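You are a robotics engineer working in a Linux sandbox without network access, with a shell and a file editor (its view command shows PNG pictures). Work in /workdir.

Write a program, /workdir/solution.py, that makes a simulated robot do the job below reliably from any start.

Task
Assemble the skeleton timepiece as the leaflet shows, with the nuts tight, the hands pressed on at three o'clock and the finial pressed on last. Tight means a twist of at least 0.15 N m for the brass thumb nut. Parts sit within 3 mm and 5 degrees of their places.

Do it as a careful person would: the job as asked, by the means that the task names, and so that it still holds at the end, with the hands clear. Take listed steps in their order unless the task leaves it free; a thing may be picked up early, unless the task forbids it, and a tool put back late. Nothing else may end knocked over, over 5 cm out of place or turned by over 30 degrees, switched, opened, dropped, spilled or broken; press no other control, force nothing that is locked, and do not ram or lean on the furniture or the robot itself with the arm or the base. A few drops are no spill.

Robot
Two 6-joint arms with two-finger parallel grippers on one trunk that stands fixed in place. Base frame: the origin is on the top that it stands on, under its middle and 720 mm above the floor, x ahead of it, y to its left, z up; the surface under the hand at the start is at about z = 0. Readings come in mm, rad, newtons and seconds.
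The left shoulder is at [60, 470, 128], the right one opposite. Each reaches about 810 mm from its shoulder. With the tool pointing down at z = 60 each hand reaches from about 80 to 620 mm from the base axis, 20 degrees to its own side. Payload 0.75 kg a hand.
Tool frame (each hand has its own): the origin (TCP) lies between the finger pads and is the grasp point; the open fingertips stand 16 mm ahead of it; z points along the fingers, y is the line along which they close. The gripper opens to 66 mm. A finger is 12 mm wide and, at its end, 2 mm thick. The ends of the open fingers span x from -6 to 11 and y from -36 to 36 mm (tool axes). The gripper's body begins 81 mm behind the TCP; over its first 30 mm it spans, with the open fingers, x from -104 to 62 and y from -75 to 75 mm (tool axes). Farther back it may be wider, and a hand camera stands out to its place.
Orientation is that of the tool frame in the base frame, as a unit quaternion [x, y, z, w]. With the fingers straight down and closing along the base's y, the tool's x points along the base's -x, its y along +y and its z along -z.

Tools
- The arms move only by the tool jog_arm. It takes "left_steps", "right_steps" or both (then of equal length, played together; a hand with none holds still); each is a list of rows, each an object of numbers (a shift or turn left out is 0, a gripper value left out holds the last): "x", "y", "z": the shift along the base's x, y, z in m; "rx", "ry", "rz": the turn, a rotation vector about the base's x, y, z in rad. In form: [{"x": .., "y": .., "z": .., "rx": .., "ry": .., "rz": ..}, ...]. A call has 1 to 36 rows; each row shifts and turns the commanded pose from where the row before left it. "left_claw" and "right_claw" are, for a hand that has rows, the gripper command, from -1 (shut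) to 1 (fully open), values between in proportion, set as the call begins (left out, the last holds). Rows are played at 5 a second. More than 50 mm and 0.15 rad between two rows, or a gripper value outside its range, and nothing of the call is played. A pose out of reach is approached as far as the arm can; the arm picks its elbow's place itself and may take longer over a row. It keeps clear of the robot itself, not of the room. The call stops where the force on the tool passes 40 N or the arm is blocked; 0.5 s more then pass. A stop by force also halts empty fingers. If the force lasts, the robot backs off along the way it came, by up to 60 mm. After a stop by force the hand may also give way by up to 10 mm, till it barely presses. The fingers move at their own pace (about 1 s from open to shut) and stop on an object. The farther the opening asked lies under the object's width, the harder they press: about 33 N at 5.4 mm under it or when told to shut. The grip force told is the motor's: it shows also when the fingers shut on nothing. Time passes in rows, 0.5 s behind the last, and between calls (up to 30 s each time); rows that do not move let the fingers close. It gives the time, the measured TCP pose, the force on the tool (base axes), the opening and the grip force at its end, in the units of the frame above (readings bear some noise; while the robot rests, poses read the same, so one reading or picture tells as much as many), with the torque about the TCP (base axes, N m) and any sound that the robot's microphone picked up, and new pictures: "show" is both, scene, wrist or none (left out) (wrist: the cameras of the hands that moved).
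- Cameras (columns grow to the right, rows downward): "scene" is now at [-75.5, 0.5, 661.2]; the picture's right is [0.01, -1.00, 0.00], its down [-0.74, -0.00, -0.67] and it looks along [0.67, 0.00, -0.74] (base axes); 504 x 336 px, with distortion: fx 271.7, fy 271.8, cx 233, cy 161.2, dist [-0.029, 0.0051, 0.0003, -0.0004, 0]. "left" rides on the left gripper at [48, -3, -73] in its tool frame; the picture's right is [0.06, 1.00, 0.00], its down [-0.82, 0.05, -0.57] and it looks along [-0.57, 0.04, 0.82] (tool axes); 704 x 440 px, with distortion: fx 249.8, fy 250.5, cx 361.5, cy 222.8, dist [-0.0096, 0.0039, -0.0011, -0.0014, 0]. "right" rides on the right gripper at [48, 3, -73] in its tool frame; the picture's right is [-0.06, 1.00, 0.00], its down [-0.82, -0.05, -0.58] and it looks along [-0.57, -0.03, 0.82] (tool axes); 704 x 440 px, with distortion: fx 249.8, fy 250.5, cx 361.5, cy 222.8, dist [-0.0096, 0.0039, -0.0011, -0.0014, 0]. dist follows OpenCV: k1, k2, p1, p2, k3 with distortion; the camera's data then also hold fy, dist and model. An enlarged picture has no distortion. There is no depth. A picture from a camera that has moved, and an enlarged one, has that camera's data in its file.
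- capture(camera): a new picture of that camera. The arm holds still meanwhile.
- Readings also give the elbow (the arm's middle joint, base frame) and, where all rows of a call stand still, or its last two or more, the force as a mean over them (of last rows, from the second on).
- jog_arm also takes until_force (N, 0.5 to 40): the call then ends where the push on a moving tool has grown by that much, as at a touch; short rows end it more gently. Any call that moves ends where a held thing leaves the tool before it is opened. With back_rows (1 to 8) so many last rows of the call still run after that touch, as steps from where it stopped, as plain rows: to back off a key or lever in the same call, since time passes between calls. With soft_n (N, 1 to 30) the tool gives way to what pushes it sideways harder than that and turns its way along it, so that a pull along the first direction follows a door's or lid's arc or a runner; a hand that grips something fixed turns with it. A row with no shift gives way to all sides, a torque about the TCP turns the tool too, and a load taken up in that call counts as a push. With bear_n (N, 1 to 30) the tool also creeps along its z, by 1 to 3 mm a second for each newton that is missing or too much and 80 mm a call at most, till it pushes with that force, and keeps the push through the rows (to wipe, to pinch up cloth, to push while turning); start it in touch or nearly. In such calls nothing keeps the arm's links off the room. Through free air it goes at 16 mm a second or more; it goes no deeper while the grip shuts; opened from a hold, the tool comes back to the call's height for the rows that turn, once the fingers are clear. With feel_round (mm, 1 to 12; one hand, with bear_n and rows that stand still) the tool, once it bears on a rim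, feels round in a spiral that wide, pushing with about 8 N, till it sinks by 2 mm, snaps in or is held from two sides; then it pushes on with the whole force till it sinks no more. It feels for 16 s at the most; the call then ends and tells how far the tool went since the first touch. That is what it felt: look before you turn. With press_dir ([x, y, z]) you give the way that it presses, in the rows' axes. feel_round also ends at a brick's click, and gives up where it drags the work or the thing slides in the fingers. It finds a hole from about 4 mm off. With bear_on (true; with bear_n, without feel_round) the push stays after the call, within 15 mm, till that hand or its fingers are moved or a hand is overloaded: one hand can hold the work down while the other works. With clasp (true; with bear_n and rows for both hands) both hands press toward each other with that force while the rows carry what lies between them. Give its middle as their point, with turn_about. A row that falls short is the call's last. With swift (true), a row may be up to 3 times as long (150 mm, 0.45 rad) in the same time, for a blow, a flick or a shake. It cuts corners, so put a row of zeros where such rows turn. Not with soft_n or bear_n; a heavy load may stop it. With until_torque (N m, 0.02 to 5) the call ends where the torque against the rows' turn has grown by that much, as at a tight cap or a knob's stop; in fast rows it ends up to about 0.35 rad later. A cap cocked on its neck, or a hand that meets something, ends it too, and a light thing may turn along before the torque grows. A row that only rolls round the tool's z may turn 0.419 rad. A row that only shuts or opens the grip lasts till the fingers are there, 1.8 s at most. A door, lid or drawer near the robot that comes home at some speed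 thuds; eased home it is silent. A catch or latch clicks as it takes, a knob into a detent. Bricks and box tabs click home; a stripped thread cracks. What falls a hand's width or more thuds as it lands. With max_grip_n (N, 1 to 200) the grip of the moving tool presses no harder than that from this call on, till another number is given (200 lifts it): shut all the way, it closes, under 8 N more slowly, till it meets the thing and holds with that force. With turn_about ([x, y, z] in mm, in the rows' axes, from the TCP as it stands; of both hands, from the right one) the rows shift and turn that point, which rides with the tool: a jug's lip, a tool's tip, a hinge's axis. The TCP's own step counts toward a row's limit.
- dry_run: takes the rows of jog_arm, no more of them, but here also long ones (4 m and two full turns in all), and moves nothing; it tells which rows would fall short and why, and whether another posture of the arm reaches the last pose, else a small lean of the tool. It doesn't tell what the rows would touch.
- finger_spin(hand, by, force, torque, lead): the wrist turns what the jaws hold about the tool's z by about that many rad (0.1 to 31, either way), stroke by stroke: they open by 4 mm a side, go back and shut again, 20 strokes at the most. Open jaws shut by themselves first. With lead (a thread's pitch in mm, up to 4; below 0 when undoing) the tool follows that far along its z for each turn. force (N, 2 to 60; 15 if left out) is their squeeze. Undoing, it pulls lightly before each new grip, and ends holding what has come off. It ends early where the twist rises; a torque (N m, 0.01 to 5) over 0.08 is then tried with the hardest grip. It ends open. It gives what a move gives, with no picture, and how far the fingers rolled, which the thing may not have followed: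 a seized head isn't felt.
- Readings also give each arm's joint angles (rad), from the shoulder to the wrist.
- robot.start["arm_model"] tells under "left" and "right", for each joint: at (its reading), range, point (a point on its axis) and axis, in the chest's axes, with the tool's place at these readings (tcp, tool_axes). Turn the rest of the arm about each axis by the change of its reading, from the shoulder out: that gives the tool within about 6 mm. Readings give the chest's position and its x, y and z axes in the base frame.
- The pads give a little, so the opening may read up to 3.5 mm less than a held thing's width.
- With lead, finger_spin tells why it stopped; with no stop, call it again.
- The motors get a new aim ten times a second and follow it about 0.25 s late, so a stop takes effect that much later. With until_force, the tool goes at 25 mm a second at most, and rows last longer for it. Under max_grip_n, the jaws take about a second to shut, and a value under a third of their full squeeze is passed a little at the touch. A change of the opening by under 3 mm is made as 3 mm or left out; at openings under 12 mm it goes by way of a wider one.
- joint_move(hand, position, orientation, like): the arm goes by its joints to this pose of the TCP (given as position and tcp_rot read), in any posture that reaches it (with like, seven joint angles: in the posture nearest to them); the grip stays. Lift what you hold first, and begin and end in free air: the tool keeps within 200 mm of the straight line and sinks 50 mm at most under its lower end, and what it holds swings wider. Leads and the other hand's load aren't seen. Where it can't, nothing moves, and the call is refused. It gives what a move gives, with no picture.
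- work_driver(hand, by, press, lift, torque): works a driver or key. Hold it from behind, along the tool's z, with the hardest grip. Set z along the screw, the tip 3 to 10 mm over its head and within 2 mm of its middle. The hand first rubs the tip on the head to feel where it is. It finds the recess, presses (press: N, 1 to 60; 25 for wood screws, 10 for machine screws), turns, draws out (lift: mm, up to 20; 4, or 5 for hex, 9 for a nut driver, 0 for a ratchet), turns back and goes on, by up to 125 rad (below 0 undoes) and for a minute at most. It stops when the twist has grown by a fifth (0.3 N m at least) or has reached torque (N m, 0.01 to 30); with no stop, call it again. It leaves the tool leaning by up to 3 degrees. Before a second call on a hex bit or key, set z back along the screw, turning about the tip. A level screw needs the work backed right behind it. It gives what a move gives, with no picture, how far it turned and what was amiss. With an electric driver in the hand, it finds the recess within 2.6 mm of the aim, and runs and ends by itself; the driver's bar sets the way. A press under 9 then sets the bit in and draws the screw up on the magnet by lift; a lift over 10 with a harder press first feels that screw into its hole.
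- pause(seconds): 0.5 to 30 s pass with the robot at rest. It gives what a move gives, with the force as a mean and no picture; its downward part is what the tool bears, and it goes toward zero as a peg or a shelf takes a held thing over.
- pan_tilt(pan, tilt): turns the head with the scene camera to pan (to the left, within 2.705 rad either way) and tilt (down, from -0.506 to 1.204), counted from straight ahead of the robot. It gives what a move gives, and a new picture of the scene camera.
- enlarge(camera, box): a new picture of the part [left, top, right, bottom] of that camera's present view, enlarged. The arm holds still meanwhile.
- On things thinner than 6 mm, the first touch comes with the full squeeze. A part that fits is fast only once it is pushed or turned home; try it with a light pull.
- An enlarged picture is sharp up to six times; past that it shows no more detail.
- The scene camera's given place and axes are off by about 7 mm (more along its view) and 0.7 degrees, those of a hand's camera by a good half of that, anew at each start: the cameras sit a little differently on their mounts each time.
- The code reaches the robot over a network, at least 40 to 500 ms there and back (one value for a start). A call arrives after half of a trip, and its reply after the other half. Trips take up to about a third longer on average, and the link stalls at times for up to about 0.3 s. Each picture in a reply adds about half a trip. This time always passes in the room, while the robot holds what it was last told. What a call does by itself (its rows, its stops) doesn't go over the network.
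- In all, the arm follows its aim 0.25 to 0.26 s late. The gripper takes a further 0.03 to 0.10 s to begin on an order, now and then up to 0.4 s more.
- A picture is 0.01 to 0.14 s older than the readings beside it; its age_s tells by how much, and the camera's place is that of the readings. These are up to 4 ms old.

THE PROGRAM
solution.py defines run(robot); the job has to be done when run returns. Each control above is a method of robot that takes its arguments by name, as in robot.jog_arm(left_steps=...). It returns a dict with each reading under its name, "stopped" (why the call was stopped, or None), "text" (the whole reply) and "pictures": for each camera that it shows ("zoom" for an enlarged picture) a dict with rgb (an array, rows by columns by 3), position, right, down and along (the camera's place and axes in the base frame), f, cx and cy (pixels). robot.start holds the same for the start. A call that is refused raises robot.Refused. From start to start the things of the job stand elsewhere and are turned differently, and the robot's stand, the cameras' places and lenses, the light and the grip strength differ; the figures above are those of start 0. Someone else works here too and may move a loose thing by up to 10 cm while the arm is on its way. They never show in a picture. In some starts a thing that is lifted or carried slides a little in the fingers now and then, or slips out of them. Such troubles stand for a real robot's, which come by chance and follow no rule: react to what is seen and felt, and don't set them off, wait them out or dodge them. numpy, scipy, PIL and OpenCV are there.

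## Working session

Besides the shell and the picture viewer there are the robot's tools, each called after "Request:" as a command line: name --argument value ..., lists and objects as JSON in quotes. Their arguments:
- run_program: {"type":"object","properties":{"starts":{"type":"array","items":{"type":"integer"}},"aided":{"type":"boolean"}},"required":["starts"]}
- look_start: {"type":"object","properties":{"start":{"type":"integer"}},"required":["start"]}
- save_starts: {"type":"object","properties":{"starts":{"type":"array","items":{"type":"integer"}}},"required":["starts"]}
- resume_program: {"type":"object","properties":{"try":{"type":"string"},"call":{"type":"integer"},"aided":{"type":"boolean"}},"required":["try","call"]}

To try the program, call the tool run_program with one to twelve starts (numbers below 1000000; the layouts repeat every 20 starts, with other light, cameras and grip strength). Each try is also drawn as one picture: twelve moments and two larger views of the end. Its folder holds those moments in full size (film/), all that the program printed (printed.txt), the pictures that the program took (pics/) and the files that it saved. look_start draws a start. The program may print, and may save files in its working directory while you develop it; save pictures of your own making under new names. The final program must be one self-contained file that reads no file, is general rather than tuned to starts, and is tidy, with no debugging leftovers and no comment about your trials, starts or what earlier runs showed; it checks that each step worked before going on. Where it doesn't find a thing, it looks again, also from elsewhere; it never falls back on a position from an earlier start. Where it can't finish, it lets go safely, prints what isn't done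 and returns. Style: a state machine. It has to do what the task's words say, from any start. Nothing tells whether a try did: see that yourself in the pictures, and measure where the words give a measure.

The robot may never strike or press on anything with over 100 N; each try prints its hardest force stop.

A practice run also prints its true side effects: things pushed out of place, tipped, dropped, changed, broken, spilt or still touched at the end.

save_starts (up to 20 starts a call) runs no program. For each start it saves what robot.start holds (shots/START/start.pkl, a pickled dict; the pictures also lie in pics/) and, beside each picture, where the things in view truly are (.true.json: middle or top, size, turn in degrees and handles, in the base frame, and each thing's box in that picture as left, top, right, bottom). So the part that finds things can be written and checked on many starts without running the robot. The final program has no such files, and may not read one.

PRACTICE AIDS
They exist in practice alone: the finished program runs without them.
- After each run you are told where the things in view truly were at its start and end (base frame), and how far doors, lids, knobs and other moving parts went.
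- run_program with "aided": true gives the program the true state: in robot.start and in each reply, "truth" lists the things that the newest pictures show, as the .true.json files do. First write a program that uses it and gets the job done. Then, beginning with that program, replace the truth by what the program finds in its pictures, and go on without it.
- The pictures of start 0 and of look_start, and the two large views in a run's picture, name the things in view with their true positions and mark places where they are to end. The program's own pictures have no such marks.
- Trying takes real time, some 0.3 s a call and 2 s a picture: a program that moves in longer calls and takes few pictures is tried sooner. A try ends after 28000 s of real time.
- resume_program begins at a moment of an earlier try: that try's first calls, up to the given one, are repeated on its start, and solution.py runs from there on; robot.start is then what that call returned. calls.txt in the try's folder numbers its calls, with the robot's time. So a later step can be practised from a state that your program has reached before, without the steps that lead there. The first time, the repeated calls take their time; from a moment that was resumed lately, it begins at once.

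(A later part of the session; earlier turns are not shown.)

```bash
cd /workdir; ls; wc -l src/*.py; cat dev/resume.txt dev/stop.txt
```

```text
dev
pics
runs
shots
solution.py
src
start0
view
    99 src/a_geometry.py
   165 src/b_shapes.py
   197 src/c_picture.py
   154 src/d_parts.py
   250 src/e_search.py
   333 src/f_arm.py
    84 src/g_plate.py
   116 src/h_scene.py
   143 src/i_grasp.py
   162 src/j_scout.py
   322 src/k_handle.py
    88 src/l_fasten.py
   222 src/z_job.py
  2335 total
024_start3 123
99 0
```

```bash
cd /workdir; cat src/k_handle.py
```

```text
# ----------------------------------------------------------- handling a part

def surroundings(T, kind, margin):
    """Points round a part, for an enlarged picture to take in."""
    return (apply(T, kind.corners)[:, None] + margin * np.vstack([np.eye(3), -np.eye(3)])).reshape(-1, 3)


class Handling:
    """One arm carrying out one planned move of a part."""

    def __init__(self, scout, move):
        self.scout, self.scene = scout, scout.scene
        self.arm, self.part, self.kind, self.hold, self.goal = move.arm, move.part, move.part.kind, move.hold, move.goal
        self.part.T = self.part.T @ move.flip
        self.grip = self.planned_grip = move.grip
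        self.final = move.final
        self.holding = self.on_post = self.tight = self.arm.snapped = False
        self.plate = self.scene.plate

    def aloft(self, T, height=CARRY_HEIGHT):
        """A pose of the tool, raised till neither it nor the part could meet anything."""
        lowest = min(apply(T @ inv(self.grip), self.kind.corners)[:, 2].min(), apply(T, TIP)[2])
        return raised(T, max(height - lowest, 0))

    # Taking up

    def find_part(self, reach):
        """Finds the lying part anew, from where the hand is."""
        part = self.part
        picture = self.arm.picture(surroundings(part.T, self.kind, reach + 4))
        flat = abs(part.T[2, 2]) > 0.999
        fit = refine(picture, self.kind, part.T, self.scene.screens(part.middle, 60, part), reach, 0.01 if flat else 0.06, reach / 2, 0.7)
        trace('find', fit.support, fit.T[:3, 3], fit.T[:3, 3] - part.T[:3, 3], np.degrees(angle(fit.T[:3, 2], EZ))); mark((self.kind, fit.T))  #dev
        if fit.support < 0.45 * self.kind.plainness:
            return False
        part.T = turn_dial(picture, self.kind, fit.T)
        return True

    def reach_for(self, grip=None):
        """Brings the open fingers round the part, as planned or for another grip."""
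        arm, part = self.arm, self.part
        self.grip = self.planned_grip if grip is None else grip
        self.scout.travel(arm, self.aloft(part.T @ self.grip), self.hold.opening)
        tip = apply(part.T @ self.grip, TIP)[2]
        for lift, reach in (max(80 - tip, 40), 14), (apply(part.T, self.kind.corners)[:, 2].max() + 8 - tip, 4):
            arm.glide(raised(part.T @ self.grip, lift))
            if not self.find_part(reach):
                raise Mishap("it is not where it was")
        for lift, tolerance in (lift - 3, 1.5), (2, 1.5), (0, 1.1):
            T = raised(part.T @ self.grip, lift)
            for gain in (1, 0.7, 0.6, 0.6):
                miss = apply(arm.tool(), PAD) - apply(T, PAD)
                if np.hypot(*miss[:2]) < tolerance and abs(miss[2]) < 1.1 + lift / 2:
                    break
                if gain < 0.7 and lift < 3 and miss[2] > 4:
                    raise Mishap("the fingers were stopped on their way down")
                arm.steer(T, PAD, 0.4 + lift / 6, gain)

    def shut(self, max_grip_n=200):
        arm = self.arm
        held = inv(arm.tool()) @ self.part.T
        arm.set_fingers(0, max_grip_n=max_grip_n)
        trace('shut', arm.opening, self.hold.width, (inv(self.part.T @ self.grip) @ arm.tool())[:3, 3], arm.force)  #dev
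        if not self.hold.least < arm.opening < self.hold.width + 2.5:
            raise Mishap("the fingers did not close on the part")
        self.grip = inv(pose(-EY * apply(held @ self.grip, PAD)[1]) @ held)
        self.holding = True

    def lift(self):
        arm = self.arm
        arm.follow(arm.line(arm.tool(), raised(arm.tool(), 30), 12) + arm.line(raised(arm.tool(), 30), self.aloft(arm.tool())))
        self.see_held(arm.picture(surroundings(arm.tool() @ inv(self.grip), self.kind, 8)))

    def see_held(self, picture, screens=()):
        """Finds how the part sits in the fingers. Unless it is plainly as it was, it is sought more widely."""
        tool = self.arm.tool()
        T, pad = tool @ inv(self.grip), apply(tool, PAD)
        axis, closing, away = T[:3, 2], tool[:3, 1], unit(pad - picture.eye)
        axes, rolls, fits = square_up(np.c_[cross(closing, axis), closing, axis]), self.kind in (ANCHOR, HOUR, MINUTE), []
        for spread in (1, 3):
            prior = stiffness([0.03, 0.05 * spread, 0.04 * spread ** rolls], [1.5 * spread, 1, 1.5 * spread], axes)
            steps = np.arange(-spread, spread + 1)
            guesses = [moved(T, np.r_[0.06 * i * closing + 0.09 * k * axis, 1.8 * j * away], pad)
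                       for i, j, k in product(steps, steps, steps if rolls else [0]) if abs(i) + abs(j) + abs(k) <= 2 * spread]
            fit = seek_edges(picture, self.kind.solids, guesses, apply(self.grip, PAD), prior, 2 * spread, screens, 2 * spread, T)
            fits.append((fit.support - 0.04 * spread, fit))
            if fit.support > 0.72 * self.kind.plainness:
                break
        fit = max(fits, key=lambda item: item[0])[1]
        change = inv(tool) @ fit.T @ inv(T) @ tool  #dev
        trace('held', fit.support, 'pad', apply(change, PAD) - PAD, 'turn', np.degrees(rotvec(change)), 'opening', self.arm.opening) if fit.support < 0.7 or np.abs(apply(change, PAD) - PAD).max() > 0.5 or np.abs(rotvec(change)).max() > 0.02 else 0; mark((self.kind, fit.T))  #dev
        if fit.support < 0.35 * self.kind.plainness:
            raise Mishap("the part is not seen in the fingers")
        self.part.T = turn_dial(picture, self.kind, fit.T)
        self.grip = inv(self.part.T) @ tool

    # Putting on a post

    def over(self, step, gap):
        """The tool's pose that holds the part's mouth so far above the post's tip."""
        return pose(self.bias) @ self.goal @ pose(EZ * (step.travel + gap)) @ self.grip

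    def see_plate(self, picture):
        before = self.plate.T
        if not self.plate.update(picture, [(self.kind.solids, self.part.T)]):
            raise Mishap("the plate is not where it was")
        self.goal = self.plate.T @ inv(before) @ self.goal

    def sight(self, step, span=50):
        """Sees plate and part in one picture, and notes where the part's mouth is from the post's tip."""
        arm = self.arm
        self.part.T = arm.tool() @ inv(self.grip)
        posts = apply(self.plate.T, [step.tip, self.plate.tip])
        picture = arm.picture(np.vstack([posts[0] + ring(span, -25, 8), posts[1] + ring(20, 0, 8),
                                         apply(self.part.T, np.vstack([step.mouth + ring(30, 15, 8), self.kind.corners]))]))
        self.see_held(picture, [(self.plate.shape, self.plate.T)])
        self.see_plate(picture)
        self.offset = apply(inv(self.plate.T), apply(self.part.T, step.mouth) - self.bias) - step.tip
        trace('offset', self.offset, 'tilt', np.degrees(rotvec(inv(self.goal) @ self.part.T)), arm.force)  #dev

    def track(self, step):
        """Begins to follow the plate, from where the scene has it."""
        self.goal = self.scene.plate.T @ inv(self.plate.T) @ self.goal
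        self.plate, self.bias = Tracker(self.arm, self.scene.assembly(), self.scene.plate.T, step.tip), np.zeros(3)

    def align(self, step):
        arm = self.arm
        self.track(step)
        self.scout.travel(arm, self.aloft(self.over(step, 25)))
        arm.glide(self.over(step, 22))
        self.sight(step, 200)
        arm.glide(self.over(step, 7), 8)
        self.sight(step)

    def hover(self, step, mouths, aside):
        """Brings the mouth into line with the post, a little above it."""
        for tolerance, gain in zip((0.5, 0.6, 0.7, 0.8, 1, 1.2, 1.5), (1, 0.7, 0.6, 0.6, 0.6, 0.6, 0.6)):
            tolerance = max(tolerance, np.linalg.norm(aside) / 3.5)
            if not 1.5 < self.offset[2] < 11:
                self.arm.sink(self.offset[2] - 6, PAD)
            elif np.hypot(*(self.offset - aside)[:2]) > tolerance:
                self.arm.steer(pose(aside) @ self.over(step, np.clip(self.offset[2], 4, 8)), mouths, 2.5, gain)
            else:
                return
            self.sight(step)

    def tap(self, step, mouths, aside):
        self.hover(step, mouths, aside)
        self.arm.sink(self.offset[2] + 9, PAD)
        self.sight(step)

    def back_off(self, step, trust):
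        """Lifts the part off the post's tip. Where it was stopped tells how deep in the picture the tip truly is."""
        ray = apply(self.plate.T, step.tip) - self.arm.camera()[:3, 3]
        if abs(self.offset[2]) < 3.5:
            self.bias = self.bias + trust * self.offset[2] * ray / ray[2]
        trace('blocked; bias', self.bias)  #dev
        self.arm.sink(-17, PAD, True)
        self.sight(step)

    def engage(self, step, mouths):
        """Taps the part onto the tip of a post. One that goes on only a little way first feels how high the tip is."""
        if step.bite < 3:
            self.tap(step, mouths, 4.3 * self.arm.tool()[:3, 1] * [1, 1, 0])
            self.back_off(step, 1)
        for aside in np.vstack([np.zeros((3, 3)), ring(1.3, 0, 4)]):
            self.tap(step, mouths, aside)
            if self.offset[2] > -step.bite:
                trace('stir')  #dev
                self.arm.stir()
                self.sight(step)
            if self.offset[2] < -step.bite:
                return
            self.back_off(step, 0.7 * (step.bite > 3))
        raise Mishap("the part did not go on its post")

    def slide_down(self, step, gap):
        arm = self.arm
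        arm.follow(arm.line(arm.tool(arm.due), self.over(step, gap), 6), touching=True)
        self.sight(step)

    def insert(self, step):
        mouths = [apply(inv(self.grip), step.mouth)]
        self.engage(step, mouths)
        if self.kind is BRIDGE:
            self.slide_down(BRIDGE_END, 6)
            self.engage(BRIDGE_END, mouths + [apply(inv(self.grip), BRIDGE_END.mouth)])
        self.on_post = True

    def seat(self, step):
        """Slides the part down to its seat. Where it hangs on the way, it is worked round till it drops."""
        if self.kind.keyed and self.kind is not BRIDGE and self.offset[2] + step.travel > 9:
            self.slide_down(step, 8 - step.travel)
            self.point(step)
        self.slide_down(step, (1.5 if step.fixing == "PRESS" else 0.5) - step.travel)
        self.point(step)
        for radius in (0, 1.5, 2.5, 3.5):
            gap = self.offset[2] + step.travel
            if gap < 3:
                break
            self.arm.sink(min(gap, 3), PAD, True)
            if radius:
                self.arm.wiggle(radius)
            self.sight(step)

    def point(self, step):
        """Turns the held part on its post till it points the right way."""
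        arm = self.arm
        for _ in range(4 * (self.kind.keyed and self.kind is not BRIDGE)):
            error = rotvec(inv(self.goal) @ (self.see_seated(step).T if step.fixing == "PRESS" else self.part.T))[2]
            if abs(error) < rad(1.2) or arm.snapped:
                return
            T = moved(arm.tool(arm.due), np.r_[-0.85 * error * EZ, 0, 0, 0], apply(self.goal, step.mouth))
            arm.follow([arm.joints(arm.reachable(T))] * 2, touching=True)
            self.sight(step)

    def bear_down(self, step, point, most):
        """Presses a little harder each time, till the part snaps home or the fingers slide."""
        arm = self.arm
        top = apply(arm.tool(), point)[2]
        for force in range(0, most, 3):
            if arm.snapped or apply(arm.tool(), point)[2] < top - 5:
                return
            arm.push(3, point)
            trace('  push', force + 3, 'sunk', top - apply(arm.tool(), point)[2], 'force', arm.force, _tr(_NAMES[self.kind.name]))  #dev
            if self.holding and not arm.snapped:
                self.point(step)

    def press(self, step):
        self.seat(step)
        self.bear_down(step, apply(inv(self.grip), step.mouth), 24)

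    def tamp(self, step):
        """Presses on top of the free part with the fingertips, which straddle the pin if that stands out."""
        arm, corner = self.arm, TIP + EX * np.clip(20 * self.hold.pitch, -4, 4)
        self.withdraw()
        self.reach_for(pose(EZ * (self.kind.height + 3), self.planned_grip[:3, :3]) @ pose(-corner))
        arm.set_fingers(0 if self.kind is FINIAL else 4.8)
        arm.sink(apply(inv(self.part.T) @ arm.tool(), corner)[2] - self.kind.height + 1, corner)
        self.bear_down(step, corner, 27)
        arm.relax()
        arm.sink(-8, corner)
        arm.set_fingers(self.hold.opening)

    def let_go(self):
        arm = self.arm
        arm.relax()
        arm.set_fingers(min(OPEN, self.hold.width + 8), max_grip_n=200)
        self.holding = False
        arm.glide(raised(arm.tool(), 25), 12)

    def see_seated(self, step):
        """Finds how high the part sits on its post and which way it points; gives its fit."""
        picture = self.arm.picture(surroundings(self.goal, self.kind, 25))
        self.part.T = self.part.T if self.holding else self.goal
        self.see_plate(picture)
        post, keyed = apply(self.plate.T, step.tip), self.kind in (ANCHOR, HOUR, MINUTE)
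        guesses = [moved(self.goal, np.r_[EZ * yaw, EZ * height], post)
                   for height in np.arange(-2, 15, 2) for yaw in np.arange(-3 * keyed, 3 * keyed + 1) * 0.09]
        prior, screens = stiffness([0.02, 0.02, 0.1], [1, 1, 3]), [(self.plate.shape, self.plate.T)]
        fit = seek_edges(picture, self.kind.solids, guesses, self.kind.centre, prior, 1.5, screens, 4)
        if keyed:
            guesses = [fit.T @ turn(EZ * yaw) for yaw in np.arange(-4, 5) * 0.035]
            fit = max((fit_edges([picture], self.kind.solids, T, self.kind.centre, prior, (3, 2, 2), screens) for T in guesses),
                      key=lambda fit: fit.support)
        fit.T = turn_dial(picture, self.kind, fit.T)
        trace('check', fit.support, (inv(self.goal) @ fit.T)[:3, 3], np.degrees(rotvec(inv(self.goal) @ fit.T)), _tr(_NAMES.get(self.kind.name, self.kind.name), self.goal[:3, 3])); mark((self.kind, fit.T))  #dev
        return fit

    def inspect(self, step, near):
        """How far the free part is above its seat, and how far it points aside.

        It is seen from where the hand is, if that is near, else from the side.
        """
        fit = self.see_seated(step) if near and self.kind is not BRIDGE else None
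        for bearing in (0, 0.7 * self.arm.sign):
            if fit is None or fit.support < 0.5 * self.kind.plainness:
                self.withdraw()
                self.scout.view(self.arm, apply(self.goal, self.kind.centre), 215, bearing, rad(30), rad(20))
                fit = self.see_seated(step)
        if fit.support < 0.4 * self.kind.plainness:
            self.on_post = False
            raise Mishap("the part is not seen on its post")
        self.part.T, error = fit.T, inv(self.goal) @ fit.T
        return error[2, 3], abs(rotvec(error)[2]) * self.kind.keyed

    def plate_has_strayed(self):
        posts = [[*post, STUD_TOP] for post in STUDS]
        return np.linalg.norm(apply(self.plate.T, posts) - apply(self.scene.plate.T, posts), axis=1).max() > 6

    # Putting on the bench

    def lay_down(self):
        arm = self.arm
        self.scout.travel(arm, self.aloft(self.goal @ self.grip))
        arm.glide(raised(self.goal @ self.grip, 25))
        self.see_held(arm.picture(surroundings(arm.tool() @ inv(self.grip), self.kind, 8)))
        for lift in (8, -2):
            arm.steer(raised(self.goal @ self.grip, lift), PAD)
        self.part.T = self.goal
        self.let_go()

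    def choose_free_place(self):
        """Makes the goal a free place where the part can be laid as it is held."""
        tilts = self.kind.resting_tilts()
        ways = [(tilt, way) for tilt in tilts for way in (1, -1)]
        places = self.scene.free_places(self.part)
        goals = np.concatenate([lying(self.kind, place, way * tilt) for tilt, way in ways for place in places])
        spin = turn(EZ * -heading(cross(self.grip[:3, 1], EZ)))
        costs = pose_costs(self.arm, self.scene, goals @ spin @ self.grip, min(OPEN, self.hold.width + 8), 30, self.part)
        self.goal = goals[(costs + 20 * (goals[:, 2, 2] < 0.99)).argmin()] @ spin

    def withdraw(self):
        """Lifts the hand straight up, clear of everything."""
        arm = self.arm
        for height in (CARRY_HEIGHT, CARRY_HEIGHT - 15, CARRY_HEIGHT - 30):
            T = self.aloft(arm.tool(), height) if self.holding else raised(arm.tool(), max(height - apply(arm.tool(), TIP)[2], 0))
            if arm.leeway(T) > 0:
                break
        arm.glide(T)
```

```bash
cd /workdir; cat src/z_job.py
```

```text
# --------------------------------------------------------------------- job

MAX_MISHAPS, MAX_REGRIPS = 5, 5


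class State(Enum):
    CALIBRATE = auto()
    SURVEY = auto()
    CHOOSE = auto()
    LOCATE = auto()
    SEARCH = auto()
    PICK = auto()
    RELAY = auto()
    ALIGN = auto()
    INSERT = auto()
    SEAT = auto()
    SCREW = auto()
    PRESS = auto()
    TAMP = auto()
    CHECK = auto()
    REGRIP = auto()
    RECOVER = auto()
    FINISH = auto()
    DONE = auto()


class Job:
    """The state machine. The method of each state does its work and gives the next state."""

    def __init__(self, robot):
        self.scout = Scout(robot)
        self.scene = self.scout.scene
        self.done = self.mishaps = self.searches = self.regrips = 0
        self.handling = self.last_seen = None
        self.plate_in_doubt, self.faults = False, []

    def run(self, state=State.CALIBRATE):
        while state is not State.DONE:
            try:
                state = getattr(self, state.name.lower())()
            except Mishap as mishap:
                print(f"step {self.done + 1}, {state.name.lower()}: {mishap}")
                if self.done >= FRAGILE: return  #dev
                self.mishaps += 1
                self.plate_in_doubt |= state in (State.ALIGN, State.INSERT, State.SEAT, State.SCREW, State.PRESS, State.TAMP, State.CHECK)
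                if self.mishaps > MAX_MISHAPS + 3:
                    state = State.FINISH
                elif state not in (State.CALIBRATE, State.SURVEY):
                    state = State.RECOVER

    @property
    def step(self):
        return LEAFLET[self.done]

    def calibrate(self):
        for arm in self.scout.arms:
            self.scout.rest(arm)
        for arm in self.scout.arms:
            self.scout.calibrate(arm)
        return State.SURVEY

    def survey(self):
        self.scout.survey(KINDS + [BRIDGE])
        trace('missing', [kind.name for kind in self.scout.missing(KINDS + [BRIDGE])], len(self.scene.parts))  #dev
        return State.CHOOSE

    def choose(self):
        if self.done == STOP: return State.DONE  #dev
        if self.done == len(LEAFLET) or self.mishaps > MAX_MISHAPS:
            return State.FINISH
        if self.plate_in_doubt:
            return State.LOCATE
        if self.handling:
            return State.CHECK
        parts = [part for part in self.scene.parts if part.kind is self.step.kind and not part.mounted]
        if not parts:
            return State.SEARCH
        move = min((plan_move(self.scout.arms, self.scene, part, self.step) for part in parts), key=lambda move: move.cost)
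        if move.cost >= NEVER:
            self.lose(move.part)
            raise Mishap("found no way to take it")
        trace('==', self.step.kind.name, move.arm.side, 'final' if move.final else 'relay', 'cost', move.cost, 'pitch', round(np.degrees(move.hold.pitch)), 'h', apply(move.hold.T, PAD)[2])  #dev
        self.handling = Handling(self.scout, move)
        return State.PICK

    def locate(self):
        self.scout.locate_plate()
        self.plate_in_doubt = False
        return State.CHOOSE

    def lose(self, part):
        self.scene.parts.remove(part)
        self.scout.false_leads.append(part)
        self.last_seen = np.r_[part.middle[:2], 20]

    def search(self):
        """Looks for the step's part: where it was last seen, round there, then everywhere from other sides."""
        self.searches += 1
        wanted, bearing = [self.step.kind], (0, 0.8, -0.8)[self.searches % 3]
        if self.searches > 8:
            return State.FINISH
        if self.last_seen is None:
            self.scout.survey(wanted, bearing)
            self.scout.false_leads.clear()
        else:
            self.scout.sweep([self.last_seen], wanted)
            if self.scout.missing(wanted):
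                self.scout.sweep(self.last_seen + ring(110, 0, 4, 0.5), wanted, bearing)
            self.last_seen = None
        return State.CHOOSE

    def pick(self):
        handling = self.handling
        self.scene.failed_grips.append(handling.part.T @ handling.grip)
        handling.reach_for()
        handling.shut()
        handling.lift()
        self.scene.failed_grips.pop()
        return State.ALIGN if self.handling.final else State.RELAY

    def relay(self):
        self.handling.lay_down()
        self.handling.withdraw()
        self.handling = None
        return State.CHOOSE

    def align(self):
        self.handling.align(self.step)
        return State.INSERT

    def insert(self):
        self.handling.insert(self.step)
        return State[self.step.fixing]

    def seat(self):
        self.handling.seat(self.step)
        return State.CHECK

    def screw(self):
        if self.handling.holding:
            self.handling.let_go()
        self.handling.withdraw()
        self.handling = Screwing(self.scout, self.handling.part, self.step)
        self.handling.tighten()
        return State.CHECK

    def press(self):
        self.handling.press(self.step)
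        return State.CHECK

    def tamp(self):
        self.handling.tamp(self.step)
        return State.CHECK

    def check(self):
        """Lets go and looks. A part that is not as it should be is worked on again, unless it is fast."""
        handling, near, name = self.handling, self.handling.holding, self.step.kind.name
        if near:
            handling.let_go()
        else:
            handling.track(self.step)
        gap, askew = handling.inspect(self.step, near)
        fixed = {"SEAT": True, "SCREW": handling.tight, "PRESS": handling.arm.snapped}[self.step.fixing]
        if self.step.fixing == "PRESS" and fixed:
            self.faults += [f"the {name} points aside"] * bool(askew > rad(5))
        elif gap > 2.2 or askew > rad(3) or not fixed:
            self.regrips += 1
            if self.regrips <= MAX_REGRIPS:
                return State.TAMP if self.step.fixing == "PRESS" and gap < 5 and askew < rad(2.5) else State.REGRIP
            if gap > 3:
                return State.FINISH
            self.faults.append(f"the {name} may be loose or point aside")
        handling.part.T, handling.part.mounted = self.scene.plate.T @ inv(handling.plate.T) @ handling.goal, True
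        self.plate_in_doubt = handling.plate_has_strayed()
        self.done += 1
        self.mishaps = self.searches = self.regrips = 0
        self.handling = self.last_seen = None
        handling.withdraw()
        return State.CHOOSE

    def regrip(self):
        """Takes hold again of a part that sits badly on its post."""
        if self.step.kind is not NUT:
            self.handling.withdraw()
            self.handling.reach_for()
            self.handling.shut()
            self.handling.sight(self.step)
        return State[self.step.fixing]

    def recover(self):
        """Frees the hand. A part on its post stays there, one that is still held is laid aside, any other is sought anew."""
        handling = self.handling
        if handling:
            arm = handling.arm
            handling.holding &= arm.opening > handling.hold.least
            if handling.holding and not handling.on_post:
                handling.withdraw()
                handling.choose_free_place()
                return State.RELAY
            if handling.holding:
                handling.let_go()
            arm.set_fingers(handling.hold.opening)
            handling.withdraw()
            if not handling.on_post:
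                self.lose(handling.part)
                self.handling = None
        return State.CHOOSE

    def finish(self):
        for arm in self.scout.arms:
            with suppress(Mishap):
                arm.set_fingers(OPEN)
                arm.glide(raised(arm.tool(), max(CARRY_HEIGHT - apply(arm.tool(), TIP)[2], 0)))
            with suppress(Mishap):
                self.scout.rest(arm)
        if self.faults or self.done < len(LEAFLET):
            print("not done:", ", ".join(self.faults + [step.kind.name for step in LEAFLET[self.done:]]))
        return State.DONE


def run(robot):
    Job(robot).run()
```

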